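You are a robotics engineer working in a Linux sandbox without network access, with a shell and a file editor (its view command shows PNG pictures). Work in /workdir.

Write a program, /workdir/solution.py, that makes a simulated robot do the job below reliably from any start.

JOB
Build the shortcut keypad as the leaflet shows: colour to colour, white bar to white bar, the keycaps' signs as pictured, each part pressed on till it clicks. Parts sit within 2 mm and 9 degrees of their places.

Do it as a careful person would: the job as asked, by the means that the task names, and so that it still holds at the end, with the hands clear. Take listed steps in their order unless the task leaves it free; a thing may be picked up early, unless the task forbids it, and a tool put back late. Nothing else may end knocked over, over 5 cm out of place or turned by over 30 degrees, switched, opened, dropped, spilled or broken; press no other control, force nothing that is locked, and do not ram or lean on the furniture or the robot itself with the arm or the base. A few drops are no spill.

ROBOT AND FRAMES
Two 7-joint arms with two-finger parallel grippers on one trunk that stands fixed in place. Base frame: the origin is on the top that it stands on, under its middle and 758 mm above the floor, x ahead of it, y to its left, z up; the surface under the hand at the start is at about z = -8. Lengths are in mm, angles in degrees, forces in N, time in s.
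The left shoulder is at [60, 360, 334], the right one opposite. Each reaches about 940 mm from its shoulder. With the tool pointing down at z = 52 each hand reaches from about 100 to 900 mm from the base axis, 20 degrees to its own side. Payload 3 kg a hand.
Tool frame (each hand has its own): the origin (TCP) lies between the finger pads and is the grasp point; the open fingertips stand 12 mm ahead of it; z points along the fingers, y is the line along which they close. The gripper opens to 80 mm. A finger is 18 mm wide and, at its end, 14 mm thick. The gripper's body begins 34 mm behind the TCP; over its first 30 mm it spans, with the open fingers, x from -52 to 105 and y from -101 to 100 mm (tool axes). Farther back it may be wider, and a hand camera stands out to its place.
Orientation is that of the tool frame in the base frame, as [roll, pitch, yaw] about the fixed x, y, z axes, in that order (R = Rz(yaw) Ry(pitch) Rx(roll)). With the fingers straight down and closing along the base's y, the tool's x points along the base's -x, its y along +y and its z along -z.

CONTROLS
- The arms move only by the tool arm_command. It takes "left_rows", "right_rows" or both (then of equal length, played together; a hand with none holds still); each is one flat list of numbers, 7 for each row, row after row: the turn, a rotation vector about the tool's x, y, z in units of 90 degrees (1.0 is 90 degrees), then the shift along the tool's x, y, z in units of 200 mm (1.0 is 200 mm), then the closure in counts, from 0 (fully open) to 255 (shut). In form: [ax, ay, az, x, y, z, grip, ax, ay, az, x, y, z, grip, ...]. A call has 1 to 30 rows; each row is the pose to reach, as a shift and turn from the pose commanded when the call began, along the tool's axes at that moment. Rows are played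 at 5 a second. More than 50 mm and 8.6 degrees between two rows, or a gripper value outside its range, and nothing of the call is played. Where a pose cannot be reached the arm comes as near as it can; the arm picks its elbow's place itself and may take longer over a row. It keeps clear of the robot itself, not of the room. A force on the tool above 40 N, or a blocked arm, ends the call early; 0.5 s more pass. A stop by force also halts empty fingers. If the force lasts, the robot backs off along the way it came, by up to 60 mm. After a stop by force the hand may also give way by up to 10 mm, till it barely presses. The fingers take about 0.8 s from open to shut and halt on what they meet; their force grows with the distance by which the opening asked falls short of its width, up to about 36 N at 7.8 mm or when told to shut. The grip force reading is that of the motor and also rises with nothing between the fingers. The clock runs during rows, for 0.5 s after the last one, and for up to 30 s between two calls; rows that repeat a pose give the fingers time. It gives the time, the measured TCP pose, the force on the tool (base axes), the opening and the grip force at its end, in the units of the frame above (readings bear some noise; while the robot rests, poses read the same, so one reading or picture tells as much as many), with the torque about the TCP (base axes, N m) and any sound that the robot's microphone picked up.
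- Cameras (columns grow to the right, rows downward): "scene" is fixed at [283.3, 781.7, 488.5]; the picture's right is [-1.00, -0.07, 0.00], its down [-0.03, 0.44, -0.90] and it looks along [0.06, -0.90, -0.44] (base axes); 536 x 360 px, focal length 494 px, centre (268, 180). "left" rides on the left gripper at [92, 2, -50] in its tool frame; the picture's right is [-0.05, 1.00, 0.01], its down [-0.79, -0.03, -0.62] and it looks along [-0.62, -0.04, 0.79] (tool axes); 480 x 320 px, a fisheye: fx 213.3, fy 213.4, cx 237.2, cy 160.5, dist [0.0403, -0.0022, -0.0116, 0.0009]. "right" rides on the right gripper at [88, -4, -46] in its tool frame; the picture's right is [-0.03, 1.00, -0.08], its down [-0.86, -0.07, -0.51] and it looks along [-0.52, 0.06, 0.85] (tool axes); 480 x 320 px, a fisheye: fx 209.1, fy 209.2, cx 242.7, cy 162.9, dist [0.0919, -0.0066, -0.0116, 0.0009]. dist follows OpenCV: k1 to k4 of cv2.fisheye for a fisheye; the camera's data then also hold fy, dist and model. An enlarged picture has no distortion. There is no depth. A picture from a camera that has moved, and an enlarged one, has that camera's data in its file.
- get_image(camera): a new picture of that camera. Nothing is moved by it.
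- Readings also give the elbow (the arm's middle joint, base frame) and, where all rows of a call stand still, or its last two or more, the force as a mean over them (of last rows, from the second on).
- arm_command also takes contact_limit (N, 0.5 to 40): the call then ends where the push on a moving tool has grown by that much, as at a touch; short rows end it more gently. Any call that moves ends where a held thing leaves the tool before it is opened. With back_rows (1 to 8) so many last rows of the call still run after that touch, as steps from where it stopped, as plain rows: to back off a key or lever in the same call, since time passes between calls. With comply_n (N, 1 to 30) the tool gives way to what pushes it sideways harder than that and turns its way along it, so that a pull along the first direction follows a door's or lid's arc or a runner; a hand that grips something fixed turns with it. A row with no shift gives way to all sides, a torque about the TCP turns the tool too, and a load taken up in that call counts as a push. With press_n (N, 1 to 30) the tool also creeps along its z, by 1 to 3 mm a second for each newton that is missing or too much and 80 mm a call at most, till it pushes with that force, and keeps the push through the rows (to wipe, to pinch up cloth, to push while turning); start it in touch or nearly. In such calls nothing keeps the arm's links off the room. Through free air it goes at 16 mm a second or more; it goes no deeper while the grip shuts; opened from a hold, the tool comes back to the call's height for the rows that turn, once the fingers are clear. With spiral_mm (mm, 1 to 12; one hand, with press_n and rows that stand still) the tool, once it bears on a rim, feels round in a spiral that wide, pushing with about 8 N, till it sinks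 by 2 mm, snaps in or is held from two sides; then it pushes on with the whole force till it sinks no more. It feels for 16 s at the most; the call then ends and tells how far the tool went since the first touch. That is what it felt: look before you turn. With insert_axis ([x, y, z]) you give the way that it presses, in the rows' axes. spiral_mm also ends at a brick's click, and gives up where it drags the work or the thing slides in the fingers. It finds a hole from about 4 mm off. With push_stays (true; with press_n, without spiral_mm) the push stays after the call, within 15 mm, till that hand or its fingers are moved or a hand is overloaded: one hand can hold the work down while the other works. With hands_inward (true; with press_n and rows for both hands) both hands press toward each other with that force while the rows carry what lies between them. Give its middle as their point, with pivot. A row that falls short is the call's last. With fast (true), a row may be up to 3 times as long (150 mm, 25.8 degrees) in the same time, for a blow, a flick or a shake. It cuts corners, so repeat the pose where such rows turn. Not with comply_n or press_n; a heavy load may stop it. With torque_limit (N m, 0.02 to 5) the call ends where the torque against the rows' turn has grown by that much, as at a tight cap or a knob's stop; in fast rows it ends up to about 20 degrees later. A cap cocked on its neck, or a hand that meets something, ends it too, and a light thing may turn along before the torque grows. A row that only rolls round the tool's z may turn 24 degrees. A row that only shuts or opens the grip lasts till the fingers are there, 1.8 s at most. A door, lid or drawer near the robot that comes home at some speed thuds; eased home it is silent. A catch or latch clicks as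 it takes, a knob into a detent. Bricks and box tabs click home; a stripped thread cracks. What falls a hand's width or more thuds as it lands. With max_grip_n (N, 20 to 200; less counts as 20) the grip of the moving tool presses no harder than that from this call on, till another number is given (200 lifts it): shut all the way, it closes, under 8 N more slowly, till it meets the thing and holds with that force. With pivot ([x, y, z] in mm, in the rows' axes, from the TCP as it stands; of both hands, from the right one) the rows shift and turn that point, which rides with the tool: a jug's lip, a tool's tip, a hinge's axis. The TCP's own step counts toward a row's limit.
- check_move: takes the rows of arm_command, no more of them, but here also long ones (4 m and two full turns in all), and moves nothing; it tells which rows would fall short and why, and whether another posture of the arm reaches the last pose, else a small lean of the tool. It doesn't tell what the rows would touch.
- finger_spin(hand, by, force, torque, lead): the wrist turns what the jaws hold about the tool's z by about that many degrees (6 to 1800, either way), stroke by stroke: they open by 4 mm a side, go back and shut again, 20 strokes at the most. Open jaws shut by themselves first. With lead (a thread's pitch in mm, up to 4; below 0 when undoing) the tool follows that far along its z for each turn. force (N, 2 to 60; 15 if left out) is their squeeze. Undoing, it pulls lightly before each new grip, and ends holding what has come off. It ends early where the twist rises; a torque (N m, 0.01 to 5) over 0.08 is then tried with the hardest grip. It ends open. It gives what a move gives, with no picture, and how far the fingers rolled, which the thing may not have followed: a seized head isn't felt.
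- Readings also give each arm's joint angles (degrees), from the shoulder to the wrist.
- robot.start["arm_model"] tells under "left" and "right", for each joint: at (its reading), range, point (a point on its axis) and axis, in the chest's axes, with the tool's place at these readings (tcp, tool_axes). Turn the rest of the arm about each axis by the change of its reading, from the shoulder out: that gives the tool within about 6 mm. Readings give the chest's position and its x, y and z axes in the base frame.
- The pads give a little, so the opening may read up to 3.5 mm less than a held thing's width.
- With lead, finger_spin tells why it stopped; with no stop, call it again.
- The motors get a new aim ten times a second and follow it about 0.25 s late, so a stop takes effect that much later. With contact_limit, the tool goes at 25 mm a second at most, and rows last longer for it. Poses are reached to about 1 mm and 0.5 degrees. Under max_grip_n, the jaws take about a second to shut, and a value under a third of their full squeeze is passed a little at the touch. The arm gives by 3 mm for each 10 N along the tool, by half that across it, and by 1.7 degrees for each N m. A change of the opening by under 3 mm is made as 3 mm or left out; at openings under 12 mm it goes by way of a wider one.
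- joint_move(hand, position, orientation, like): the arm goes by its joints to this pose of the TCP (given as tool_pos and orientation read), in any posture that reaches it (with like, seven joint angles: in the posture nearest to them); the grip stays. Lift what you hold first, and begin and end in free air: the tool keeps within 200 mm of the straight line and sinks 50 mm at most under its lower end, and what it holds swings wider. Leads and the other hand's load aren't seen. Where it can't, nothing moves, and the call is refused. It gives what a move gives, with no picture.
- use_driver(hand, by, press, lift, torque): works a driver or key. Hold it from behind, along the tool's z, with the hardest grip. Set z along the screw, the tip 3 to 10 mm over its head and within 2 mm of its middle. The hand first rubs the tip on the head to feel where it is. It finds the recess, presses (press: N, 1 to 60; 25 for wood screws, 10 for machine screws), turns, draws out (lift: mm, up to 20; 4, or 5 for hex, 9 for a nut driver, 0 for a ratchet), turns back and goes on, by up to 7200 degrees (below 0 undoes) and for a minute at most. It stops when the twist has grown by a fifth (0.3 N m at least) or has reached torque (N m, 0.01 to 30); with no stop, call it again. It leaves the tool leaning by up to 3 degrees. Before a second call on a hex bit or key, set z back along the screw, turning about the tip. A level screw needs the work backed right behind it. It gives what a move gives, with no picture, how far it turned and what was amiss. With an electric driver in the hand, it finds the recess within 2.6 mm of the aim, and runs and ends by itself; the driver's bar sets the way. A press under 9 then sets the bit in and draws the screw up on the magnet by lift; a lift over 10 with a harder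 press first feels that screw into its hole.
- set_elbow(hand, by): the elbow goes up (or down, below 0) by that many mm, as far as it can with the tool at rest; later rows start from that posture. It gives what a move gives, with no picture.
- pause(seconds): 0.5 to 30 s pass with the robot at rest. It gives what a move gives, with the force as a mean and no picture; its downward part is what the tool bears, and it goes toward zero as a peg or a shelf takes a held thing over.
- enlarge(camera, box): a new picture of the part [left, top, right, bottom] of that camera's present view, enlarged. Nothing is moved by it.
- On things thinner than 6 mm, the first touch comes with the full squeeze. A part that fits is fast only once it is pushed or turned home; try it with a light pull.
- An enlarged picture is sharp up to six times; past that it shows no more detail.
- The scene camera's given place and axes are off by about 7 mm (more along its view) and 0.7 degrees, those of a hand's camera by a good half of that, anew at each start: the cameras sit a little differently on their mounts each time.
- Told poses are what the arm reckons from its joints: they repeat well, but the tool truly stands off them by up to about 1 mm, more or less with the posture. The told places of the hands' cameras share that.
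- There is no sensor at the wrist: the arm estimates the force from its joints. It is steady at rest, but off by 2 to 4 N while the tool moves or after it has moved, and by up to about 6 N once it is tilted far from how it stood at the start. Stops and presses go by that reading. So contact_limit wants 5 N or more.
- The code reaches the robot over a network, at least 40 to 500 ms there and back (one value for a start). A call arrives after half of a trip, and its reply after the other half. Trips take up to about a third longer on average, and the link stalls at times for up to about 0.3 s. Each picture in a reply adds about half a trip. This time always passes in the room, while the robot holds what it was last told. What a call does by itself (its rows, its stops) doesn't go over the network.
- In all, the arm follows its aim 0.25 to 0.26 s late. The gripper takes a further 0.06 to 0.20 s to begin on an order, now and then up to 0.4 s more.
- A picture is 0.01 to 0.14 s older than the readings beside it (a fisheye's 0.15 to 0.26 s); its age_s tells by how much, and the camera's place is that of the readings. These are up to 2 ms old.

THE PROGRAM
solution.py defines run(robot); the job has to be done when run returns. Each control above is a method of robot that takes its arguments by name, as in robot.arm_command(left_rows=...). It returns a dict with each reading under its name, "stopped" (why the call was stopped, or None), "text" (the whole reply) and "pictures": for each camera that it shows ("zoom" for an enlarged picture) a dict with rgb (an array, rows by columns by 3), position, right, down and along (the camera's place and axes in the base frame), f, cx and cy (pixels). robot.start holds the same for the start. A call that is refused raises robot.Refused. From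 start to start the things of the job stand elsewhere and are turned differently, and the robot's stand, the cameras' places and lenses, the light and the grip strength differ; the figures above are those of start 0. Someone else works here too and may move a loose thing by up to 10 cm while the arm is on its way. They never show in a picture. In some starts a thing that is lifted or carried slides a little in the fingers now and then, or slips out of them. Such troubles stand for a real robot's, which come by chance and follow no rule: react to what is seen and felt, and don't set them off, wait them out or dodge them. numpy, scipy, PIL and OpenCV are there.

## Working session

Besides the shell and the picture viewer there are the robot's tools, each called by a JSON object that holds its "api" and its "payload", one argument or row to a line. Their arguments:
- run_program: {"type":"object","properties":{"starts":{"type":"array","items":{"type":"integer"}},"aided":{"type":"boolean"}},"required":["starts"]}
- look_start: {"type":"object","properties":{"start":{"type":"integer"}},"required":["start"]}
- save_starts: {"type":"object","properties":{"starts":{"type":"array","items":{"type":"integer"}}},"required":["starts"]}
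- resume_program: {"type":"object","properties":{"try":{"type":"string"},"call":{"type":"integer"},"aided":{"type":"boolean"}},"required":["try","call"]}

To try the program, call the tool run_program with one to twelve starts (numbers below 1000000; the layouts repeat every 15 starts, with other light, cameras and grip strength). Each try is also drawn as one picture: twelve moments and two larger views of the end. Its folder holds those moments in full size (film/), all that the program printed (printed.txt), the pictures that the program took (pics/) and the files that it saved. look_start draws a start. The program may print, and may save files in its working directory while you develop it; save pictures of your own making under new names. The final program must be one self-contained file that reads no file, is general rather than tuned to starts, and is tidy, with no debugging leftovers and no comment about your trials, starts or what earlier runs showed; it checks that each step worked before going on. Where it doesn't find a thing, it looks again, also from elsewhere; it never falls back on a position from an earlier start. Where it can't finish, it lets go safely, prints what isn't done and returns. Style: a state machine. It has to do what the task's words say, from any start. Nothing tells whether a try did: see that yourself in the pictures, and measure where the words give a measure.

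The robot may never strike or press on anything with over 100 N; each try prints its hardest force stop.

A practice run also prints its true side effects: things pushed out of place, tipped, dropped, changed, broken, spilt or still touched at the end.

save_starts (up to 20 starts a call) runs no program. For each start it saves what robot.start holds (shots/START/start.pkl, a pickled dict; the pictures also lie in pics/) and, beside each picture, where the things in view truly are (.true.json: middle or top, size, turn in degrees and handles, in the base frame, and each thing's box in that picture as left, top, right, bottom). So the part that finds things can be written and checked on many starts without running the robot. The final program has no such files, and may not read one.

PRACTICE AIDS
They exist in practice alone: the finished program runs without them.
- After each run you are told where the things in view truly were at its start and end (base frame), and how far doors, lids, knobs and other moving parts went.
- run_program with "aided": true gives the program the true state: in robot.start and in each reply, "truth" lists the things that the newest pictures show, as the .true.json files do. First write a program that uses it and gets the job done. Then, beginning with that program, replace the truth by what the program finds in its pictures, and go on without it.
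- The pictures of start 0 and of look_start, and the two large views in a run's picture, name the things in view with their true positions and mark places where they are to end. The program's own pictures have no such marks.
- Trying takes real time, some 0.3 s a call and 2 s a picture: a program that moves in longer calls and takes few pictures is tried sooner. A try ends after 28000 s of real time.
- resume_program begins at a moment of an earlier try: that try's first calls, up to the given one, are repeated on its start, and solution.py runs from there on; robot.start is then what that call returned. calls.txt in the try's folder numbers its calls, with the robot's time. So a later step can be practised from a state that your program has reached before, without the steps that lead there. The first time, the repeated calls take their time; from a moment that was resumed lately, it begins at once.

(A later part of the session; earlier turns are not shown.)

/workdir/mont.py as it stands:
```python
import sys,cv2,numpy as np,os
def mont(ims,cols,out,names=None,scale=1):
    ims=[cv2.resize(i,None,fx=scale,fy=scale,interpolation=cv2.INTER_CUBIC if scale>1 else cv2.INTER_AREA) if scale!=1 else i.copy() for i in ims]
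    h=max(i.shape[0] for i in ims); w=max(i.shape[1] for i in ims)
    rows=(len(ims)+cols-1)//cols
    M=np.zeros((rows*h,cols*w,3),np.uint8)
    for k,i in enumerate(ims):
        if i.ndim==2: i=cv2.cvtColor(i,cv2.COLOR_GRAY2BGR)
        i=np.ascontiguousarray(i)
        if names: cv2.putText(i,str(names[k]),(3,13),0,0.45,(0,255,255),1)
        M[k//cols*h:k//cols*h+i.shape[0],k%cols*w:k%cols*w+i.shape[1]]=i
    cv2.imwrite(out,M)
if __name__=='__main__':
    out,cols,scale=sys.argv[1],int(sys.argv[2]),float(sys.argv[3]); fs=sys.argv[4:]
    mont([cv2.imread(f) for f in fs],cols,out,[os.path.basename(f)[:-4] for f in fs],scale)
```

```bash
cd /workdir && cat src/f_arm.py src/g_bench.py
```

```text
# ---------------------------------------------------------------- arms

DOWN = np.diag([-1.0, 1.0, -1.0, 1.0])
FINGERTIP = 12.0
STIFFNESS = 3.3


def tool_pose(position, heading, tilt=0.0):
    """Fingers down, the camera looking toward heading; a tilt turns its look further down."""
    return upright(position, heading) @ frame(turn=(0, tilt, 0)) @ DOWN


class Trouble(Exception):
    """A step did not work out."""


class Arm:
    def __init__(self, robot, side):
        self.robot, self.side = robot, side
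        self.reading = robot.start
        model = robot.start["arm_model"][side]
        self.shoulder = np.add(robot.start["chest position"], model["point"][0])[:2]
        self.wrist_sense = np.sign(model["axis"][6][2])
        self.easy_heading = np.mean(model["range"][6]) * self.wrist_sense
        self.lens = robot.start["pictures"][side]
        self.mount = Mount(inv(self.pose) @ camera_pose(self.lens))
        self.opening = self.gap
        self.clicked = False

    @property
    def pose(self):
        pose = frame(self.reading[self.side + "_tool_pos"])
        pose[:3, :3] = Rotation.from_euler("xyz", self.reading[self.side + "_orientation"], degrees=True).as_matrix()
        return pose

    @property
    def gap(self):
        return self.reading[self.side + "_finger_gap"]

    @property
    def force(self):
        return np.array(self.reading[self.side + "_wrist_force"])

    @property
    def holding(self):
        return self.opening == 0 and self.gap > 4

    def radius(self, point):
        return norm(point[..., :2] - self.shoulder, axis=-1)

    def twist(self, pose):
        """How far the wrist is turned from the middle of its range at this pose."""
        return wrap(yaw_of(pose @ DOWN) - bearing(pose[:2, 3] - self.shoulder) - self.easy_heading)

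    def path(self, *stations, step=35.0, turn=8.0):
        """Poses from here through the stations, within the wrist's range and clear of the arm's own foot."""
        twist = self.reading[self.side + "_joint angles"][6] * self.wrist_sense - self.easy_heading
        ends, poses = [], []
        for pose in (self.pose,) + stations:
            change = wrap(self.twist(pose) - twist)
            twist = self.twist(pose) if ends and abs(change) > 20 else twist + change
            heading = bearing(pose[:2, 3] - self.shoulder) + self.easy_heading + twist
            ends.append(np.r_[pose[:3, 3], heading, turn_of(upright((0, 0, 0), -heading) @ pose @ DOWN)])
        for start, end in zip(ends, ends[1:]):
            span = end - start
            count = int(max(norm(span[:3]) / step, norm(span[3:]) / turn)) + 1
            closest = min(self.radius(start), self.radius(end), 300)
            for now in start + np.outer(np.arange(1, count + 1) / count, span):
                now[:2] = self.shoulder + unit(now[:2] - self.shoulder) * max(self.radius(now), closest)
                poses.append(upright(now[:3], now[3]) @ frame(turn=now[4:]) @ DOWN)
        return poses

    def rows(self, poses):
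        back, closure = inv(self.pose), round(255 * (1 - np.clip(self.opening, 0, 80) / 80))
        steps = [back @ pose for pose in poses]
        return {self.side + "_rows": [float(v) for s in steps for v in (*turn_of(s) / 90, *s[:3, 3] / 200, closure)]}

    def play(self, poses, **options):
        """Plays the poses as rows; gives the reason if they were stopped."""
        for first in range(0, len(poses), 30):
            self.reading = self.robot.arm_command(**self.rows(poses[first:first + 30]), **options)
            self.clicked |= any(word in str(self.reading.get("heard")) for word in ("snap", "click"))
            if self.reading["stopped"]:
                break
        return self.reading["stopped"]

    def reaches(self, *stations):
        """Whether the arm can pass through these poses from where it is."""
        try:
            return "short" not in self.robot.check_move(**self.rows(self.path(*stations, step=120, turn=60)))["text"]
        except self.robot.Refused:
            return False

    def go(self, *stations, step=35.0, **options):
        """Moves through free air by way of these poses and settles at the last."""
        stopped = self.play(self.path(*stations, stations[-1], step=step), **options)
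        if stopped:
            raise Trouble(stopped)
        if not alike(self.pose, stations[-1], 4, 3):
            raise Trouble("the arm fell short of its pose")

    def centre(self, goal):
        """Nudges the tool till it stands right over the goal."""
        for attempt in range(8):
            if norm((self.pose - goal)[:2, 3]) < 0.16 + 0.02 * attempt:
                break
            self.go(goal)

    def rise(self, by, **options):
        """Goes straight up (or down) in short rows, touching or not; gives the reason if it was stopped."""
        end = raised(self.pose, by)
        return self.play(self.path(end, end, step=max(1.0, abs(by) / 8)), **options)

    def press(self, force, **options):
        """Pushes straight down with this force."""
        axis = [float(v) for v in -self.pose[2, :3]]
        return self.play([self.pose] * 6, press_n=force, insert_axis=axis, **options)

    def ease(self):
        """Takes the push off."""
        self.rise(max(self.force[2] - 1, 0) / STIFFNESS)

    def open(self, opening):
        self.opening = opening
        self.play([self.pose] * 2)

    def look(self, points):
        """An enlarged picture that shows these points."""
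        local = apply(inv(self.pose @ self.mount.true), points)
        local[:, 2] = np.maximum(local[:, 2], 0.5 * norm(local[:, :2], axis=1))
        lens, size = self.lens, np.array(self.lens["rgb"].shape[1::-1])
        matrix = np.array([[lens["f"], 0, lens["cx"]], [0, lens["fy"], lens["cy"]], [0, 0, 1]])
        pixels = cv2.fisheye.projectPoints(local[None], np.zeros(3), np.zeros(3), matrix,
                                           np.array(lens["dist"], float))[0][0]
        low = np.clip(pixels.min(0), 0, size - 40)
        high = np.clip(pixels.max(0), low + 40, size)
        reply = self.robot.enlarge(camera=self.side, box=[int(v) for v in (*low, *high)])
        return View(reply["pictures"]["zoom"], self.mount, self.gap)

    def aimed(self, target, distance, heading, tilt):
        """The tool pose at which the camera looks at the target from this distance."""
        camera = tool_pose((0, 0, 0), heading, tilt) @ self.mount.true
        return tool_pose(target - camera[:3, 3] - distance * camera[:3, 2], heading, tilt)

    def parked(self, swing=0):
        """A high pose near the shoulder, swung outward by so many degrees."""
        heading = swing * np.sign(self.shoulder[1])
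        return upright((*self.shoulder, 0), heading) @ tool_pose((280, 0, 540), 0)


# ---------------------------------------------------------------- what is known of the desk

SURE = 0.5
STANDING = (5, 5, 3, 0.1, 0.1, 10)
LOOSE = (5, 5, 5, 5, 5, 10)


class Bench:
    def __init__(self):
        self.case = Thing("case", case_shape())
        self.parts = leaflet_steps()
        self.size = 1.0
        self.level = 15.0
        self.room = np.zeros((0, 3))

    def points(self, pose, nominal):
        return apply(pose, np.multiply(nominal, self.size))

    def centre(self, thing):
        return self.points(thing.pose, thing.middle)

    def seat(self, part):
        return self.case.pose @ frame(part.seat * self.size)

    def hub(self):
        """The middle of the work."""
        places = np.array([self.centre(thing) for thing in self.parts + [self.case]])
        return (places.min(0) + places.max(0)) / 2

    def place_case(self, pose):
        self.case.pose, self.case.found = upright(pose[:3, 3], yaw_of(pose)), True
        for part in self.parts:
            if part.seated:
                part.pose = self.seat(part)

    def seen(self, view, pose):
        return inv(view.camera) @ pose @ scaled(self.size)

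    def blockers(self, view, thing):
        """The fingers and the other parts in the view."""
        others = [part for part in self.parts if part.found and part is not thing
                  and view.shows(view.project(self.centre(part)), -250)]
        return [(finger_shape(view.gap), inv(view.mount.true))] + [(p.shape, self.seen(view, p.pose)) for p in others]

    def settle(self, view, thing, guess, spread, reaches=(1.2, 0.7, 0.4, 0.4)):
        """The pose near the guess that fits the view, and how well (0 to 1)."""
        spread = np.array(spread, float)
        if thing is not self.case and thing.round:
            spread[5] = 0.01
        x, (agreement,) = refine([(view, thing.shape, self.blockers(view, thing))],
                                 lambda x: [self.seen(view, guess @ frame(x[:3], x[3:]))], np.zeros(6), spread, reaches)
        return guess @ frame(x[:3], x[3:]), agreement

    def find(self, view, thing, guesses, reach, spread, tries=1, grain=0.7):
        """Like settle, for the best of many guesses that may be up to reach mm off; a tie goes to the first guess."""
        ranked = search(view, thing.shape, [self.seen(view, guess) for guess in guesses], reach, grain,
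                        self.blockers(view, thing))
        starts = []
        for _, index, shift in ranked:
            if len(starts) < tries and not any(alike(guesses[index], start, np.inf, 40) for start in starts):
                middle = self.points(guesses[index], thing.shape.table[:, :3].mean(0))
                starts.append(frame(view.on_level(view.project(middle) + shift, middle[2]) - middle) @ guesses[index])
        fits = [self.settle(view, thing, start, spread, (1.7 * grain, grain, 0.5, 0.4)) for start in starts]
        return max(fits, key=lambda fit: fit[1] + 0.04 * alike(fit[0], guesses[0], np.inf, 20), default=(guesses[0], 0))

    def find_case(self, view, guess, reach, yaws):
        """The case near a rough guess, whatever its distance."""
        sight = guess[:3, 3] - view.camera[:3, 3]
        guesses = [frame(sight * farther) @ spun(guess, yaw) for yaw in yaws for farther in np.linspace(-0.12, 0.12, 9)]
        pose, _ = self.find(view, self.case, guesses, reach, (20, 20, 20, 0.5, 0.5, 5), grain=1.2)
        return self.settle(view, self.case, pose, (20, 20, 20, 1, 1, 5))

    def track_case(self, view, reach):
        """Updates the case from a close view; it counts as lost if it isn't within reach mm."""
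        pose, agreement = self.find(view, self.case, [at_height(self.case.pose, self.level)], reach,
                                    (3, 3, 0.03, 0.02, 0.02, 2))
        if agreement < SURE:
            self.case.found = False
            raise Trouble("the case is not where it was")
        self.place_case(pose)

    def calibrate(self, mount, sightings):
        """Finds the camera's true mount and the case's pose and size from (view, the case in that camera's frame)."""
        views, guess, sample = [view for view, _ in sightings], self.case.pose, self.case.shape.table[::10, :3]
        spread = np.r_[4, 4, 4, 0.5, 0.5, 0.5, 15, 15, 15, 9, 5, [0.3, 0.3, 0.3, 0.05, 0.05, 0.05] * len(views)]

        def poses_of(x):
            case = guess @ upright(x[6:9], x[9]) @ scaled(1 + x[10] / 100)
            return [inv(view.tool @ frame(play[:3], play[3:]) @ mount.told @ frame(x[:3], x[3:6])) @ case
                    for view, play in zip(views, x[11:].reshape(-1, 6))]

        def misfit(x):
            offsets = [view.pixels(apply(pose, sample)) - view.pixels(apply(sighted, sample))
                       for pose, (view, sighted) in zip(poses_of(x), sightings)]
            return np.r_[3 * np.ravel(offsets), x / spread]

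        x = least_squares(misfit, np.zeros(len(spread)), x_scale=spread, max_nfev=20).x
        terms = [(view, self.case.shape, self.blockers(view, self.case)) for view in views]
        x, agreements = refine(terms, poses_of, x, spread, (0.6, 0.4))
        if min(agreements) < 0.8 * SURE or abs(x[11:]).max() > 1.5:
            raise Trouble("the views of the case disagree")
        mount.true, mount.calibrated = mount.told @ frame(x[:3], x[3:6]), True
        self.size = 1 + x[10] / 100
        self.place_case(guess @ upright(x[6:9], x[9]))
        self.level = self.case.pose[2, 3]

    def stand_off(self, view, part, pose):
        """How far a part seen at this pose is over its seat, beside it, and turned from it."""
        seat = self.seat(part)
        middle = self.points(pose, part.middle)
        sight, offset = unit(middle - view.camera[:3, 3]), middle - self.points(seat, part.middle)
        offset -= sight * np.clip(offset[:2] @ sight[:2] / (sight[:2] @ sight[:2]), -2.5, 2.5)
        turn = inv(seat) @ pose
        return offset[2], norm(offset[:2]), max(tilt_of(turn), 0 if part.round else abs(wrap(yaw_of(turn), part.period)))
```

```bash
cd /workdir && cat src/h_plan.py src/i_job.py
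```

```text
# ---------------------------------------------------------------- planning

# Boxes in the tool's frame around the gripper's body, the camera and the wrist.
HAND = np.array([[[-45, -102, -200], [32, 102, -34]], [[20, -22, -200], [120, 22, -38]], [[-60, -85, -400], [85, 85, -110]]])
HEADROOM = 25.0

# grasp: the tool's pose in the part's frame. A plan ends on the seat, turned by yaw, or else at a resting place.
Plan = namedtuple("Plan", "cost arm part grasp yaw rest")


def clearance(tool, boxes, points):
    """The least distance of the points from boxes that ride on the tool; below zero inside."""
    local = apply(inv(tool), points)[:, None]
    beyond = np.maximum(boxes[:, 0] - local, local - boxes[:, 1])
    return (norm(beyond.clip(0), axis=2) + beyond.max(2).clip(max=0)).min(initial=99)


def strain(radius):
    """What it costs an arm to work at this distance from its shoulder."""
    return (max(250 - radius, 0) / 20) ** 2 + (max(radius - 730, 0) / 30) ** 2


class Planner:
    def __init__(self, bench, arms):
        self.bench, self.arms = bench, arms
        self.mishaps = []
        self.tray = None

    def width(self, part, grasp):
        return np.ptp(part.shape.corners @ grasp[:3, 1]) * self.bench.size + 2 * part.shape.table[:, 16].max()

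    def finger_room(self, part, pose, grasp):
        """The opening for this grasp, and the room that it leaves between the fingers and other things."""
        bench, tool = self.bench, pose @ grasp
        near = [other for other in bench.parts if other is not part and other.found and alike(other.pose, pose, 80, 180)]
        points = np.vstack([bench.points(other.pose, other.shape.table[:, :3]) for other in near]
                           + [bench.points(bench.case.pose, CASE_RIM)])
        points = points[points[:, 2] > tool[2, 3] - FINGERTIP]
        for margin in (4.5, 3.2, 2.0):
            half = self.width(part, grasp) / 2 + margin
            fingers = np.array([[[-9, -half - 14, -60], [9, half + 14, 12]], [[-12, -half - 32, -60], [12, half + 32, -14]]])
            room = clearance(tool, fingers, points)
            if room > margin - 1:
                break
        return 2 * half, room

    def hand_room(self, tool):
        room = self.bench.room
        return clearance(tool, HAND, room[norm(room[:, :2] - tool[:2, 3], axis=1) < 260])

    def cost(self, arm, part, pose, grasp):
        """How awkward it is to hold the part at this pose with this grasp."""
        tool = pose @ grasp
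        cost = strain(arm.radius(apply(tool, (0, 0, -150)))) + 0.6 * (arm.twist(tool) / 150) ** 8
        cost += 4 * sum(other is arm and alike(tool, failed, 12, 12) for other, failed in self.mishaps)
        if cost > 40:
            return cost
        cost += (max(3 - self.finger_room(part, pose, grasp)[1], 0) / 1.5) ** 3
        return cost + (max(30 - self.hand_room(tool), 0) / 14) ** 3

    def grasps(self, part):
        place = (0, 0, part.hold * self.bench.size + FINGERTIP)
        return [tool_pose(place, heading) for heading in range(0, 360, min(part.period, 90))]

    def endings(self, arm, part, grasp):
        """(cost, yaw) of the best way to seat the part with this grasp."""
        seat, endings = self.bench.seat(part), []
        for yaw in range(0, 360, part.period):
            ahead = apply(inv(spun(seat, yaw) @ grasp), self.bench.points(self.bench.case.pose, (0, -20, 0)))
            blind = max(-ahead[0], 0) / 60
            endings.append((self.cost(arm, part, spun(seat, yaw), grasp) + blind ** 2, yaw))
        return min(endings)

    def free_spots(self, part):
        """Places among the parts' first ones that lie far from all others."""
        others = np.array([other.pose[:3, 3] for other in self.bench.parts if other is not part])
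        room = np.minimum(cKDTree(others[:, :2]).query(self.tray[:, :2])[0], 50)
        room -= 0.05 * norm(self.tray - self.tray.mean(0), axis=1)
        spots = []
        for spot in self.tray[np.argsort(-room)]:
            if len(spots) < 5 and all(norm(spot - other) > 30 for other in spots):
                spots.append(spot)
        return spots

    def lay_out_tray(self):
        """Notes the flat stretch on which the parts stand, but for the display's holder."""
        display, *places = [part.pose[:3, 3] for part in self.bench.parts if part.found or part.kind == "display"]
        z = np.median(places, axis=0)[2]
        places = np.array([place[:2] for place in places if abs(place[2] - z) < 8])
        grid = np.array(list(itertools.product(*(np.arange(a, b, 4.0) for a, b in zip(places.min(0), places.max(0))))))
        walls = ConvexHull(places).equations
        grid = grid[((grid @ walls[:, :2].T + walls[:, 2]).max(1) < -8) & (norm(grid - display[:2], axis=1) > 60)]
        self.tray = np.c_[grid, np.full(len(grid), z)]

    def plans(self, part, working):
        """Ways to seat the part straight away, and ways to stand it somewhere handier first."""
        options = [(arm, grasp) for arm in self.arms for grasp in self.grasps(part)]
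        picks = [self.cost(arm, part, part.pose, grasp) + 4 * (arm is not working) for arm, grasp in options]
        endings = [self.endings(arm, part, grasp) for arm, grasp in options]
        direct = [Plan(pick + cost, arm, part, grasp, yaw, None)
                  for (arm, grasp), pick, (cost, yaw) in zip(options, picks, endings)]
        if min(plan.cost for plan in direct) < min(picks) + min(endings)[0] + 3 and min(picks) < 6:
            return direct, []
        relays = []
        for spot, yaw in itertools.product(self.free_spots(part), range(0, part.period, 30)):
            rest = upright(spot, yaw)
            there = [self.cost(arm, part, rest, grasp) for arm, grasp in options]
            for (arm, grasp), pick, drop in zip(options, picks, there):
                onward = min(again + cost + 4 * (other is not arm)
                             for (other, _), again, (cost, _) in zip(options, there, endings))
                relays.append(Plan(3 + pick + drop + onward, arm, part, grasp, None, rest))
        return direct, relays

    def clearing(self, part, working):
        """Ways to move the part's nearest neighbour away, each with what the part then costs."""
        loose = [other for other in self.bench.parts if other is not part and other.found and not other.seated]
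        other = min(loose, key=lambda other: norm(other.pose[:3, 3] - part.pose[:3, 3]), default=None)
        if other is None or not alike(other.pose, part.pose, 45, 180):
            return []
        other.found = False
        onward = min(plan.cost for plans in self.plans(part, working) for plan in plans)
        other.found = True
        picks = [(self.cost(working, other, other.pose, grasp), grasp) for grasp in self.grasps(other)]
        rests = [upright(spot, yaw) for spot in self.free_spots(other) for yaw in range(0, 360, 45)
                 if norm(spot - part.pose[:3, 3]) > 45]
        pick, grasp = min(picks, key=lambda pick: pick[0])
        return [Plan(4 + pick + self.cost(working, other, rest, grasp) + onward, working, other, grasp, None, rest)
                for rest in rests]

    def best(self, part, working):
        direct, relays = self.plans(part, working)
        return min(direct + relays + (self.clearing(part, working) if relays else []), key=lambda plan: plan.cost)

    def route(self, arm, goal, floor):
        """Stations to the goal that keep the tool over the floor height and the hand off what stands about."""
        start, hub = arm.pose, self.bench.hub()
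        if max(start[2, 3], goal[2, 3]) > 500:
            floor = max(start[2, 3], goal[2, 3])
        enough, routes = min(22, self.hand_room(start), self.hand_room(goal)) - 2, []
        for extra, by_hub in itertools.product((0, 60, 140), (False, True)):
            up, over = (at_height(pose, max(pose[2, 3], floor + extra)) for pose in (start, goal))
            between = [frame((*(hub[:2] - pose[:2, 3]), 0)) @ pose for pose in (up, over) if by_hub]
            stations = [up, up] * bool(up[2, 3] > start[2, 3] + 1) + between + [over, over, goal]
            room = min(self.hand_room(pose) for pose in arm.path(*stations))
            if room >= enough and (not routes or arm.reaches(*stations)):
                return stations
            routes.append((room if room < enough else -99, stations))
        return max(routes, key=lambda route: route[0])[1]


# ---------------------------------------------------------------- the state machine

PATIENCE = 24


class Job:
    """Each state is a method that checks its own work and gives the next state; a Trouble leads to recover."""

    def __init__(self, robot):
        self.robot = robot
        self.arms = [Arm(robot, side) for side in ("left", "right")]
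        self.bench = Bench()
        self.planner = Planner(self.bench, self.arms)
        self.plan = self.held = self.origin = None
        self.mapped = False
        self.rounds = self.pushes = self.surveys = 0

    def run(self):
        state = self.park
        while state:
            try:
                state = state()
            except (Trouble, self.robot.Refused) as trouble:
                print(f"Setback in {state.__name__}: {trouble}")
                self.rounds += 1
                state = None if state == self.finish else self.recover if self.rounds <= PATIENCE else self.finish
        missing = [part.name for part in self.bench.parts if not part.seated]
        print("Not fitted: " + ", ".join(missing) if missing else "The keypad is built.")

    # Helpers

    def move(self, goal):
        """Travels to the goal with the fingers, and what they hold, above all the parts."""
        below = self.held[2, 3] if self.arm.holding else FINGERTIP
        self.arm.go(*self.planner.route(self.arm, goal, self.bench.level + HEADROOM + below))

    def use(self, arm):
        """Makes this arm the working one and parks the other away from the work."""
        idle = self.arms[arm is self.arms[0]]
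        places = np.array([thing.pose[:2, 3] for thing in self.bench.parts + [self.bench.case] if thing.pose is not None])
        for swing in (0, 20, 40, 60):
            goal = idle.parked(swing)
            if not len(places) or norm(places - goal[:2, 3], axis=1).min() > 300:
                break
        if not alike(idle.pose, goal, 10, 5):
            idle.go(at_height(idle.pose, goal[2, 3]), goal)
        self.arm = arm

    def overlook(self, target, distance, heading, tilt):
        """Takes the camera to look at the target from high up, as nearly so as the arm can."""
        self.arm.opening = 80
        for nearer, lean, turn, ahead in itertools.product((1, 0.8), (0, 12), (0, 25, -25), (0, 50)):
            goal = self.arm.aimed(target + (ahead, 0, 0), distance * nearer, heading + turn, tilt + lean)
            if self.planner.hand_room(goal) > 30 and self.arm.reaches(goal):
                return self.move(goal)
        raise Trouble("no view from above is in reach")

    def close_up(self, part, margin):
        return self.arm.look(around(self.bench.centre(part), norm(part.extent) / 2 + margin))

    def spot_case(self, tops):
        """Checks the likeliest places for the case in enlarged pictures."""
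        bench = self.bench
        for _, guess in sorted((case for top in tops for case in top.cases()), key=lambda case: -case[0])[:5]:
            view = self.arm.look(around(guess[:3, 3], 85))
            pose, agreement = bench.find_case(view, guess, 22, range(-27, 28, 3))
            if agreement > SURE:
                bench.place_case(upright(view.on_level(view.project(pose[:3, 3]), bench.level), yaw_of(pose)))
                return True
        return False

    def spot_parts(self, wanted, top):
        """Checks the likeliest places for these parts in enlarged pictures and gives each the one that suits it."""
        bench, views, places, fits = self.bench, [], [], {}
        for row, part in enumerate(wanted):
            taken = [bench.centre(other) for other in bench.parts if other.found]
            spots = [(score, pose[:3, 3]) for score, pose in top.parts(part)
                     if all(norm(pose[:2, 3] - other[:2]) > 10 for other in taken)]
            for score, spot in sorted(spots, key=lambda spot: -spot[0])[:4 if part.colour else 12]:
                view = next((v for v in views if v.shows(v.project(around(spot, part.extent[0]))).all()), None)
                if view is None:
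                    view = self.arm.look(around(spot + np.clip(top.places.mean((0, 1)) - spot, -35, 35), 80))
                    views.append(view)
                guesses = [upright((*spot[:2], bench.level + 4), yaw) for yaw in range(0, part.period, 30 if part.round else 8)]
                pose, agreement = bench.find(view, part, guesses, part.extent[0] / 2 + 2, STANDING, 4, 0.8)
                if agreement > SURE:
                    column = next((k for k, place in enumerate(places) if alike(place, pose, 10, 180)), len(places))
                    places[column:column + 1] = [pose]
                    fits[row, column] = max(fits.get((row, column), (0,)), (2 * agreement + score, pose), key=lambda f: f[0])
        merits = np.zeros((len(wanted), len(places)))
        for cell, (merit, _) in fits.items():
            merits[cell] = merit
        for cell in zip(*linear_sum_assignment(-merits)):
            if cell in fits:
                wanted[cell[0]].pose, wanted[cell[0]].found = fits[cell][1], True

    def track_held(self, view, reach):
        """Measures how the part sits in the fingers."""
        part, guess = self.plan.part, view.tool @ self.held
        pivot = view.tool @ frame((0, 0, FINGERTIP - 2))
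        guesses = [pivot @ frame(turn=(0, angle, 0)) @ inv(pivot) @ guess for angle in (0, -7, 7, -14, 14, -21, 21)]
        pose, agreement = self.bench.settle(view, part, guess, (1, 1, 0.2, 0.5, 0.5, 1))
        if agreement < 0.8:
            slid, better = self.bench.find(view, part, guesses, reach, LOOSE)
            if better > agreement + 0.1:
                pose, agreement = slid, better
        if agreement < 0.7 * SURE:
            raise Trouble(f"the {part.name} is not seen in the fingers")
        part.pose, self.held = pose, inv(view.tool) @ pose

    def case_view(self):
        """A picture of the part and of the case's marks near its seat."""
        bench, part = self.bench, self.plan.part
        marks = bench.case.shape.table[:, :3]
        marks = bench.points(bench.case.pose, marks[norm(marks - part.seat, axis=1) < (85 if part.round else 60)])
        return self.arm.look(np.vstack([marks, around(bench.centre(part), 20)]))

    def goal(self):
        """The tool's pose once the held part is where the plan wants it."""
        plan = self.plan
        return (spun(self.bench.seat(plan.part), plan.yaw) if plan.rest is None else plan.rest) @ inv(self.held)

    def let_go(self):
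        part = self.plan.part
        part.pose = self.arm.pose @ self.held
        self.arm.ease()
        self.arm.open(self.planner.finger_room(part, part.pose, inv(self.held))[0])
        self.lift()

    def lift(self):
        self.arm.go(at_height(self.arm.pose, max(self.arm.pose[2, 3], self.bench.level + HEADROOM + FINGERTIP + 8)), step=12)

    # States

    def park(self):
        for arm in self.arms[::-1]:
            arm.go(at_height(arm.pose, 520), at_height(arm.pose, 520), arm.parked())
        return self.choose

    def choose(self):
        """Picks the next thing to do."""
        bench = self.bench
        part = next((part for part in bench.parts if not part.seated), None)
        self.rounds += 1
        if part is None or self.rounds > PATIENCE:
            return self.finish
        if not bench.case.found:
            return self.scout if bench.case.pose is None else self.find_case
        if not self.mapped:
            return self.map_room
        if not self.arm.mount.calibrated:
            return self.calibrate
        if not part.found:
            return self.survey
        self.plan = self.planner.best(part, self.arm)
        return self.prepare

    def scout(self):
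        """Looks over the whole desk for the case and the cluster of parts, and picks the arm for them."""
        bench = self.bench
        for side, x, y in ((0, 290, 80), (1, 290, -80), (0, 380, 200), (1, 380, -200)):
            self.use(self.arms[side])
            self.arm.go(self.arm.aimed(np.array([x, y, 0]), 540, 0, 32))
            tops = [TopView(self.arm.look(disc(230, bench.level, x, across)), bench.level) for across in (-330, 0, 330)]
            if not self.spot_case(tops):
                continue
            places = []
            for part in bench.parts[1:7]:
                spots = [spot for top in tops for spot in top.parts(part) if not alike(spot[1], bench.case.pose, 75, 180)]
                places += [pose[:3, 3] for _, pose in sorted(spots, key=lambda spot: -spot[0])[:2]]
            for part in bench.parts:
                part.pose = frame(np.median(places or [bench.case.pose[:3, 3]], axis=0))
            work = np.vstack([around(bench.parts[0].pose[:3, 3], 100), around(bench.centre(bench.case), 55)])
            self.use(min(self.arms, key=lambda arm: max(map(strain, arm.radius(work))) - arm.radius(work).min() / 300))
            return self.choose
        print("The case was not found.")
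        return self.finish

    def map_room(self):
        """Finds the tall things that the hand has to keep off."""
        bench, views = self.bench, []
        target = bench.hub() + (120, -30, 0)
        for offset in ((30, 70, 0), (80, 0, 0), (30, -70, 0), (-10, 10, 0)):
            self.overlook(target + offset, 470, 0, 12)
            views.append(self.arm.look(oblong(440, 620, bench.level, target[0] + 60, target[1])))
        points = stereo_points(views)
        points = points[(points[:, 2] > bench.level + 34) & np.all([arm.radius(points) > 150 for arm in self.arms], 0)]
        points = points[cKDTree(points).query_ball_point(points, 8, return_length=True) >= 4]
        bench.room, self.mapped = np.unique(np.rint(points / 8), axis=0) * 8, True
        return self.choose

    def find_case(self):
        """Looks for the case around its last place."""
        bench = self.bench
        self.surveys += 1
        centre = bench.centre(bench.case)
        self.overlook((centre + bench.hub()) / 2, 400, (0, 35, -35)[self.surveys % 3], 26)
        if not self.spot_case([TopView(self.arm.look(around(centre, 220)), bench.level)]):
            raise Trouble("the case is not in view")
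        return self.choose

    def calibrate(self):
        """Views the case from all round, which shows how the camera truly sits and how large the kit is."""
        arm, bench, sightings = self.arm, self.bench, []
        easy = bearing(bench.case.pose[:2, 3] - arm.shoulder) + arm.easy_heading
        arm.opening = 80
        for turn, tilt, distance in ((-120, 0, 190), (-70, 25, 190), (-20, -8, 160), (30, 25, 160), (80, 0, 145), (120, 12, 170)):
            goals = (arm.aimed(bench.case.pose[:3, 3], distance + farther, easy + turn, tilt) for farther in (0, 40, 80))
            goal = next((goal for goal in goals if self.planner.hand_room(goal) > 20 and arm.reaches(goal)), None)
            if goal is None:
                continue
            self.move(goal)
            view = arm.look(bench.points(bench.case.pose, 1.2 * MARKS))
            pose, agreement = bench.find_case(view, bench.case.pose, 15, (0, -2.5, 2.5))
            if agreement > SURE:
                sightings.append((view, bench.seen(view, pose)))
                bench.place_case(pose)
        bench.case.found = False
        if len(sightings) < 4:
            raise Trouble("the case was seen from too few sides")
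        bench.calibrate(arm.mount, sightings)
        return self.choose

    def survey(self):
        """Looks from above for the parts whose places aren't known, from another side each time."""
        bench = self.bench
        for _ in range(3):
            wanted = [part for part in bench.parts if not part.found]
            if not wanted:
                break
            centre = np.r_[wanted[0].pose[:2, 3], bench.level]
            self.overlook(centre, 380, (0, 35, -35)[self.surveys % 3], 28)
            self.spot_parts(wanted, TopView(self.arm.look(disc(170, bench.level, *centre[:2])), bench.level + 12))
            self.surveys += 1
        if self.planner.tray is None:
            if sum(part.found for part in bench.parts) < 10:
                for part in bench.parts:
                    part.found = False
                raise Trouble("most parts are not in view")
            self.planner.lay_out_tray()
        return self.choose

    def prepare(self):
        """Makes sure that the plan's arm is ready and reaches both ends."""
        plan = self.plan
        if plan.arm is not self.arm:
            self.overlook(self.bench.hub(), 380, 0, 28)
            self.use(plan.arm)
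            return self.choose
        self.held, self.pushes = inv(plan.grasp), 0
        pick, place = plan.part.pose @ plan.grasp, self.goal()
        for stations in ((raised(pick, 30), pick), (raised(pick, 30), raised(place, 30), place)):
            if not self.arm.reaches(*stations):
                self.planner.mishaps += [(self.arm, stations[-1])] * 4
                return self.choose
        return self.approach

    def approach(self):
        """Measures the part from above and again from right over it."""
        arm, bench, part, grasp = self.arm, self.bench, self.plan.part, self.plan.grasp
        arm.opening, planned = self.planner.finger_room(part, part.pose, grasp)[0], part.pose
        for far in (True, False):
            goal = at_height(part.pose @ grasp, bench.level + HEADROOM + FINGERTIP - 1)
            if far:
                goals = [raised(goal, 50) @ frame((-back, 0, 0)) for back in (50, 25, 0)]
                goal = next((g for g in goals if self.planner.hand_room(g) > 15 and arm.radius(g[:3, 3]) > 240), goals[-1])
                self.move(goal)
            else:
                arm.go(goal)
            turns = range(0, part.period, 7 if far and not part.round else 90)
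            guesses = [spun(part.pose, wrap(turn, part.period)) for turn in turns]
            pose, agreement = bench.find(self.close_up(part, 22 if far else 4), part, guesses, 18 if far else 3, STANDING, 4)
            if agreement < 0.9 * SURE:
                part.found = False
                raise Trouble(f"the {part.name} is not where it was")
            part.pose = pose
            if not alike(pose, planned, 5, 12):
                return self.choose
        return self.grip

    def grip(self):
        arm, part, grasp = self.arm, self.plan.part, self.plan.grasp
        goal = part.pose @ grasp
        self.origin = part.pose
        self.planner.mishaps.append((arm, goal))
        arm.centre(at_height(goal, arm.pose[2, 3] - 1))
        arm.rise(goal[2, 3] - arm.pose[2, 3], contact_limit=5)
        if arm.pose[2, 3] > goal[2, 3] + 2:
            raise Trouble(f"the way down to the {part.name} is blocked")
        self.held = inv(arm.pose) @ part.pose
        self.planner.mishaps.pop()
        arm.open(0)
        if not -4 < arm.gap - self.planner.width(part, grasp) < 2:
            arm.open(self.planner.finger_room(part, part.pose, grasp)[0])
            raise Trouble(f"the fingers missed the {part.name}")
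        self.lift()
        return self.carry if self.plan.rest is None else self.set_down

    def carry(self):
        """Takes the part high over its seat and makes sure of it and of the case."""
        arm, bench, part = self.arm, self.bench, self.plan.part
        self.move(raised(self.goal(), HEADROOM - part.seat[2]))
        if not arm.holding:
            raise Trouble(f"the {part.name} has left the fingers")
        part.pose = arm.pose @ self.held
        view = self.case_view()
        bench.track_case(view, 6)
        self.track_held(self.close_up(part, 7), 7)
        if not alike(self.held, inv(self.plan.grasp), 6, 15):
            raise Trouble(f"the {part.name} has slid too far")
        return self.align

    def align(self):
        """Lines the part up just over its seat."""
        arm, part = self.arm, self.plan.part
        for _ in range(3):
            goal = raised(self.goal(), part.travel + 2)
            arm.go(at_height(goal, arm.pose[2, 3]), goal, step=10)
            part.pose = arm.pose @ self.held
            self.bench.track_case(self.case_view(), 2)
            self.track_held(self.close_up(part, 4), 4)
            if alike(raised(self.goal(), part.travel + 2), arm.pose, 1.5, 1.5):
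                arm.centre(raised(self.goal(), part.travel + 1.2))
                return self.press
        raise Trouble(f"the {part.name} does not stay in line")

    def press(self):
        """Puts the part in, feeling for the way if it meets the rim, and presses it on."""
        arm, part = self.arm, self.plan.part
        seated, arm.clicked = self.goal()[2, 3], False
        arm.rise(seated + part.travel - 3 - arm.pose[2, 3])
        if arm.pose[2, 3] > seated + max(part.travel - 1.7, 1.8):
            arm.press(20, spiral_mm=2)
        else:
            arm.rise(seated - arm.pose[2, 3])
            arm.press(22)
        if not arm.clicked and arm.holding and arm.pose[2, 3] > seated + part.travel - 1:
            arm.ease()
            raise Trouble(f"the {part.name} does not go in")
        self.let_go()
        return self.check

    def check(self):
        """Sees whether the part sits."""
        bench, part = self.bench, self.plan.part
        part.pose = spun(bench.seat(part), self.plan.yaw)
        bench.track_case(self.case_view(), 6)
        guesses = [raised(spun(bench.seat(part), self.plan.yaw), height) for height in (0, 2, 4)]
        view = self.close_up(part, 7)
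        part.pose, agreement = bench.find(view, part, guesses, 3, (2, 2, 2, 1, 1, 3))
        height, beside, turned = bench.stand_off(view, part, part.pose)
        if agreement < 0.7 * SURE or beside > 1.5 or turned > 8 or height > part.travel - 0.5:
            part.found = False
            raise Trouble(f"the {part.name} is not on its seat")
        if height > (0.9 if self.arm.clicked else 0.5 if self.pushes else -9):
            return self.push
        part.seated, part.pose = True, bench.seat(part)
        self.rounds, self.planner.mishaps = 0, []
        return self.choose

    def push(self):
        """Presses on the part's top with the shut fingers."""
        arm, bench, part = self.arm, self.bench, self.plan.part
        self.pushes += 1
        if self.pushes > 3:
            raise Trouble(f"the {part.name} does not click")
        top = bench.points(at_height(bench.seat(part), part.pose[2, 3]), (0, 0, part.shape.table[:, 2].max()))
        arm.opening = 0
        arm.go(arm.pose, tool_pose(top + (0, 0, FINGERTIP + 8), yaw_of(arm.pose @ DOWN)) @ frame((0, 4, 0)))
        arm.open(0)
        arm.rise(-8)
        arm.press(30)
        if not arm.clicked:
            arm.rise(-1.5)
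        arm.ease()
        self.lift()
        arm.open(30)
        return self.check

    def set_down(self):
        """Stands the held part at the plan's resting place."""
        goal = self.goal()
        self.move(raised(goal, 7))
        self.arm.rise(-7.3, contact_limit=5)
        self.let_go()
        return self.choose

    def recover(self):
        """Gets the hand clear and empty."""
        arm = self.arm
        if self.bench.case.pose is None:
            return self.park
        self.lift()
        if arm.holding:
            self.plan = self.plan._replace(rest=self.origin)
            return self.set_down
        if arm.opening == 0 and self.plan:
            self.plan.part.pose, self.plan.part.found = frame(arm.pose[:3, 3]), False
            arm.open(30)
        return self.choose

    def finish(self):
        """Lets go of anything held and takes the hand well clear."""
        arm = self.arm
        if arm.holding:
            arm.rise(self.bench.level - 20 - arm.pose[2, 3], contact_limit=5)
            arm.open(arm.gap + 8)
        self.lift()
        if self.bench.case.pose is not None:
            self.move(frame(self.bench.hub() + (0, 0, 220) - arm.pose[:3, 3]) @ arm.pose)


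def run(robot):
    Job(robot).run()
```

```bash
cd /workdir && grep -n "== prepare" runs/014_start17/log.txt | head; awk '/== prepare/{c++} c>=1' runs/014_start17/log.txt | head -75 | cut -c1-260
```

```text
131:== prepare call 55 t=68 real=64 left display
213:== prepare call 106 t=130 real=123 left display
250:== prepare call 120 t=143 real=135 left display
287:== prepare call 137 t=155 real=148 left display
322:== prepare call 166 t=198 real=179 left display
357:== prepare call 195 t=237 real=210 left display
360:== prepare call 196 t=237 real=211 left display
394:== prepare call 224 t=274 real=240 left display
== prepare call 55 t=68 real=64 left display
   PLAN cost 0.0 left yaw 0 rest None twist 14 radius 604 hand 77 fingers [27.94 10.22]
== approach call 57 t=68 real=64 left display
      #58 20r  [331.0, -229.0, 98.2] F [0.5, -0.6, 0.0] gap 27.5 
   find v28 display q=0.75 [ 332.13 -177.9    13.91][ 0.  -0.  86.3] d [0.54 1.58 2.04][ 0. -0. -0.]
      #60 4r  [332.8, -177.4, 48.4] F [-0.3, -1.4, 0.7] gap 27.5 
   find v29 display q=0.73 [ 332.45 -177.36   15.21][-0.   0.  85.9] d [ 0.56 -0.28  1.3 ][ 0.   0.  -0.4]
== grip call 61 t=77 real=69 left display
      #62 2r  [332.0, -177.9, 47.1] F [0.0, -0.6, 2.1] gap 27.5 
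      #63 2r  [331.9, -177.8, 47.1] F [0.6, -1.4, 1.6] gap 27.5 
      #64 2r  [333.3, -176.9, 47.0] F [0.3, 0.3, 0.2] gap 27.5 
      #65 2r  [332.1, -177.1, 48.2] F [-0.8, 0.8, 0.0] gap 27.5 
      #66 2r  [332.9, -177.2, 47.2] F [-0.6, 0.7, -0.1] gap 27.5 
      #67 2r  [332.0, -177.9, 47.2] F [-0.1, 0.5, -0.8] gap 27.5 
      #68 2r  [332.7, -177.1, 47.8] F [0.8, -0.6, 0.1] gap 27.5 
      #69 2r  [332.7, -177.2, 47.3] F [0.5, 0.1, -0.2] gap 27.5 
      #70 10r {'contact_limit': 5} [332.2, -177.2, 34.9] F [-0.7, -0.2, 1.6] gap 27.5 
      #71 2r  [332.2, -177.2, 35.0] F [-0.4, -0.1, 1.7] gap 18.0 
      #72 3r  [332.3, -177.9, 56.3] F [-0.5, 0.6, -1.7] gap 18.0 
== carry call 72 t=92 real=80 left display
      #73 12r  [287.6, 103.9, 57.3] F [-0.3, -1.0, 0.5] gap 18.0 
   find v30 case q=0.98 [322.58 118.51  11.83][  0.    0.  113.1] d [-0.   -0.36 -0.01][ 0. -0. -0.]
   settle v31 display q=0.86 [287.94 103.66  37.72][ -0.4   0.1 112.7] d [-0.23  0.58 -0.03][0.2 0.5 0.1]
== align call 75 t=96 real=84 left display
      #76 5r  [286.9, 103.7, 33.9] F [-0.3, -0.3, 0.1] gap 18.0 
   find v32 case q=0.95 [322.44 118.72  11.81][  0.   0. 113.] d [ 0.25  0.05 -0.03][ 0. -0. -0.]
   settle v33 display q=0.88 [286.81 103.75  14.36][ -0.3   0.8 113. ] d [ 0.05 -0.01  0.09][ 0.1  0.6 -0.2]
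== press call 78 t=98 real=88 left display
      #79 7r  [286.8, 103.5, 28.4] F [-0.2, -0.4, 0.4] gap 18.0 
      #80 4r  [287.0, 103.9, 26.6] F [-1.6, -0.8, 5.3] gap 18.0 
      #81 6r {'press_n': 22} [287.1, 103.5, 26.4] F [-3.4, 2.4, 19.8] gap 18.0 
      #82 7r  [287.1, 103.6, 26.7] F [-1.4, -0.7, 2.9] gap 18.0 
      #83 2r  [287.1, 103.6, 26.6] F [-1.2, -0.8, 2.2] gap 28.1 
      #84 4r  [287.0, 103.6, 57.1] F [0.2, 0.0, -2.5] gap 28.1 
== check call 84 t=110 real=99 left display
   find v34 case q=1.00 [322.24 118.36  11.83][  0.   0. 113.] d [-0.25  0.33 -0.01][ 0. -0. -0.]
   find v35 display q=0.79 [287.31 102.14   6.57][  0.    0.  113.2] d [-1.26 -0.26  0.71][ 0.  -0.   0.2]
   STAND display [1.96 0.22 0.18]
== push call 86 t=110 real=100 left display
      #87 3r  [290.5, 104.8, 40.3] F [-0.8, 1.5, 1.7] gap 0.0 
      #88 2r  [290.5, 105.0, 40.4] F [-0.7, 1.4, 1.6] gap 0.0 
      #89 10r  [290.4, 105.1, 33.4] F [-0.3, -0.1, 3.7] gap 0.0 
      #90 6r {'press_n': 30} [290.1, 105.2, 32.3] F [-1.5, 2.9, 22.4] gap 0.0 ['heard: snap']
      #91 8r  [290.1, 105.1, 32.4] F [-0.4, 1.2, 6.2] gap 0.0 
      #92 4r  [290.8, 105.3, 56.0] F [-0.8, 1.0, -2.4] gap 0.0 
      #93 2r  [290.8, 105.2, 55.9] F [-0.8, 1.0, -2.5] gap 29.9 
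== check call 93 t=124 real=111 left display
   find v36 case q=1.00 [322.56 118.35  11.85][ -0.   0. 113.] d [-0.14 -0.29  0.01][0. 0. 0.]
   find v37 display q=0.59 [284.81 106.9    9.59][  1.7  -1.2 113. ] d [4.25 0.47 3.7 ][-0.  -1.7  0. ]
   STAND display [1.94 2.32 1.73]
!! Setback in check: the display is not on its seat
== recover call 95 t=124 real=113 left display
      #96 2r  [290.6, 104.9, 56.8] F [-0.6, 0.1, -1.7] gap 29.9 
== survey call 96 t=126 real=114 left display
      #98 11r  [292.6, 86.4, 308.1] F [0.5, -0.9, -0.1] gap 79.7 
   find v39 display q=0.37 [356.67 124.94  20.37][  0.    0.  113.1] d [-8.51 22.17  4.53][  0.    0.  113.1]
   find v40 display q=0.47 [349.71 141.72  19.26][  0.    0.  -66.8] d [ 10.53 -19.05   3.41][  0.    0.  -66.8]
   find v39 display q=0.40 [311.48 136.56  18.72][  0.  -0. -67.] d [-19.71   5.79   2.88][  0.  -0. -67.]
   find v39 display q=0.35 [284.93 103.27  19.  ][ -0.   -0.  113.3] d [-22.26 -11.51   3.16][ -0.   -0.  113.3]
   find v39 display q=0.63 [286.08 103.58  10.86][  0.    0.  113.3] d [-9.1  10.8  -4.98][  0.    0.  113.3]
   find v40 display q=0.63 [286.15 103.47   9.65][  0.    0.  113.3] d [  2.97 -15.3   -6.19][  0.    0.  113.3]
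   find v41 display q=0.43 [349.47 141.79  20.39][  0.    0.  113.2] d [-15.72  -8.98   4.55][  0.    0.  113.2]
   find v42 display q=0.17 [253.06 162.96  17.27][  0.   -0.  -66.9] d [ 7.88 -9.81  1.43][  0.   -0.  -66.9]
   find v39 display q=0.29 [330.33  93.34  16.9 ][  0.    0.  -66.8] d [-2.85 26.57  1.06][  0.    0.  -66.8]
   find v43 display q=0.27 [353.43 198.19  14.95][ -0.   -0.  113.1] d [10.25 -0.58 -0.89][ -0.   -0.  113.1]
   find v44 display q=0.16 [68.15 24.03 15.04][ -0.    0.  -72.6] d [ -5.04 -10.74  -0.8 ][ -0.    0.  -72.6]
   find v45 display q=0.23 [318.07  88.43  17.86][-0.  -0.  23.3] d [10.89 19.65  2.02][-0.  -0.  23.3]
   PART display True [286.08 103.58  10.86][  0.    0.  113.3]
   PART yellow switch True [284.47   0.93  14.23][-0.  -0.  -0.9]
   PART green switch True [347.99 -38.44  15.5 ][-0.  -0.  23.7]
   PART red switch True [ 265.36 -127.64   17.66][ 0.   0.  80.2]
   PART purple switch True [284.63 -51.06  18.04][  -0.    -0.  -156.6]
   PART orange switch True [346.79   4.48  16.17][ -0.    0.  -41.1]
   PART blue switch True [240.3   16.43  16.02][-0.  -0.  83.6]
   PART yellow keycap True [ 288.1  -159.97   14.6 ][ 0.  -0.  97.8]
```

```bash
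cd /workdir && python mont.py v/a.jpg 2 1.0 runs/014_start17/o035* runs/014_start17/o037* runs/014_start17/o029* runs/014_start17/o033*; sed -n 1,130p runs/014_start17/log.txt | grep -v "find v" | cut -c1-200
```

```text
== park call 0 t=0 real=0 left 
      #1 16r  [340.2, -360.3, 540.1] F [0.4, 2.2, -0.5] gap 80.1 
      #2 20r  [339.5, 360.1, 539.6] F [0.1, -1.7, -0.6] gap 80.1 
== scout call 2 t=9 real=4 left 
      #3 10r  [320.4, 63.0, 450.0] F [1.0, 0.2, -1.4] gap 80.1 
   settle v4 case q=0.85 [327.18 117.94   6.43][  0.2   0.7 112.6] d [-0.    0.01  0.32][ 0.4  0.1 -0. ]
== map_room call 7 t=12 real=12 left 
      #9 6r  [351.0, 63.2, 384.6] F [0.4, -1.8, 0.0] gap 80.1 
      #12 6r  [401.6, -7.3, 384.6] F [0.8, 0.9, 0.4] gap 80.1 
      #15 6r  [351.0, -77.1, 384.2] F [-0.2, 0.6, -0.6] gap 80.1 
      #18 6r  [312.3, 3.3, 384.9] F [0.3, -0.1, -0.7] gap 80.1 
== calibrate call 19 t=25 real=26 left 
      check: left hand would fall short: row 4 (row 4: the arm would meet the robot's body; short by 5.0 mm and 23.0 degrees; another posture of the arm reaches the last pose)
      check: left hand would fall short: row 4 (row 4: the arm would meet the robot's body; short by 5.0 mm and 24.0 degrees; another posture of the arm reaches the last pose)
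      check: left hand would fall short: row 4 (row 4: the arm would meet the robot's body; short by 4.0 mm and 24.0 degrees; another posture of the arm reaches the last pose)
      #24 23r  [298.2, 108.3, 119.1] F [-1.3, 0.8, 1.0] gap 80.1 
   settle v9 case q=0.94 [318.94 118.02  13.32][  0.    0.  112.6] d [-0. -0. -0.][ 0. -0.  0.]
      #27 11r  [320.5, 130.2, 95.1] F [-0.8, -0.8, 0.3] gap 80.1 
   settle v10 case q=0.88 [321.07 117.43  15.21][ -0.4  -0.1 112.8] d [-0.  0. -0.][-0.  0.  0.]
      #30 11r  [338.7, 87.6, 89.7] F [0.0, 0.4, 0.4] gap 80.1 
   settle v11 case q=0.88 [323.15 115.29  14.05][ -0.3   0.3 112.6] d [ 0.02 -0.03 -0.02][ 0.1  0.1 -0. ]
      #33 10r  [331.0, 112.8, 83.3] F [0.5, -1.5, -0.1] gap 80.1 
   settle v12 case q=0.77 [323.6  117.51  15.78][ -0.1   0.  112.6] d [ 0.   -0.   -0.01][-0.  0. -0.]
      #36 9r  [335.4, 122.4, 105.9] F [0.0, -0.9, -1.8] gap 80.1 
   settle v13 case q=0.84 [324.89 119.09  14.86][  0.1   0.2 112.6] d [-0.   -0.    0.02][0. 0. 0.]
   CAL 5 [ 0.99 -3.06  5.26][ 0.1  0.  -0.4] 0.9785889137490831 11.840790111392602
== survey call 37 t=54 real=46 left 
      #39 12r  [296.9, -76.5, 308.1] F [2.2, -0.2, -0.3] gap 80.1 
      #51 8r  [300.9, -64.2, 308.6] F [-0.2, -2.0, -1.8] gap 80.1 
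   PART display True [ 333.67 -178.54   11.87][-0.  -0.  86.4]
   PART yellow switch True [284.47   0.93  14.23][-0.  -0.  -0.9]
   PART green switch True [347.99 -38.44  15.5 ][-0.  -0.  23.7]
   PART red switch True [ 265.36 -127.64   17.66][ 0.   0.  80.2]
   PART purple switch True [284.63 -51.06  18.04][  -0.    -0.  -156.6]
   PART orange switch True [346.79   4.48  16.17][ -0.    0.  -41.1]
   PART blue switch True [240.3   16.43  16.02][-0.  -0.  83.6]
   PART yellow keycap True [ 288.1  -159.97   14.6 ][ 0.  -0.  97.8]
   PART green keycap True [239.8  -27.79  16.68][ -0.    0.  101.7]
   PART red keycap True [347.57 -78.48  14.21][-0.  -0.  66.2]
   PART purple keycap True [296.47 -95.1   15.47][-0.   0.  57.8]
   PART orange keycap True [ 230.74 -125.02   16.58][ 0.  -0.  -1.4]
   PART blue keycap True [250.03 -71.6   16.93][  0.    0.  130.2]
   PART knob True [ 231.25 -161.35   16.41][-0.  0.  0.]
   PART knob True [ 325.19 -134.95   15.5 ][-0. -0. -0.]
```

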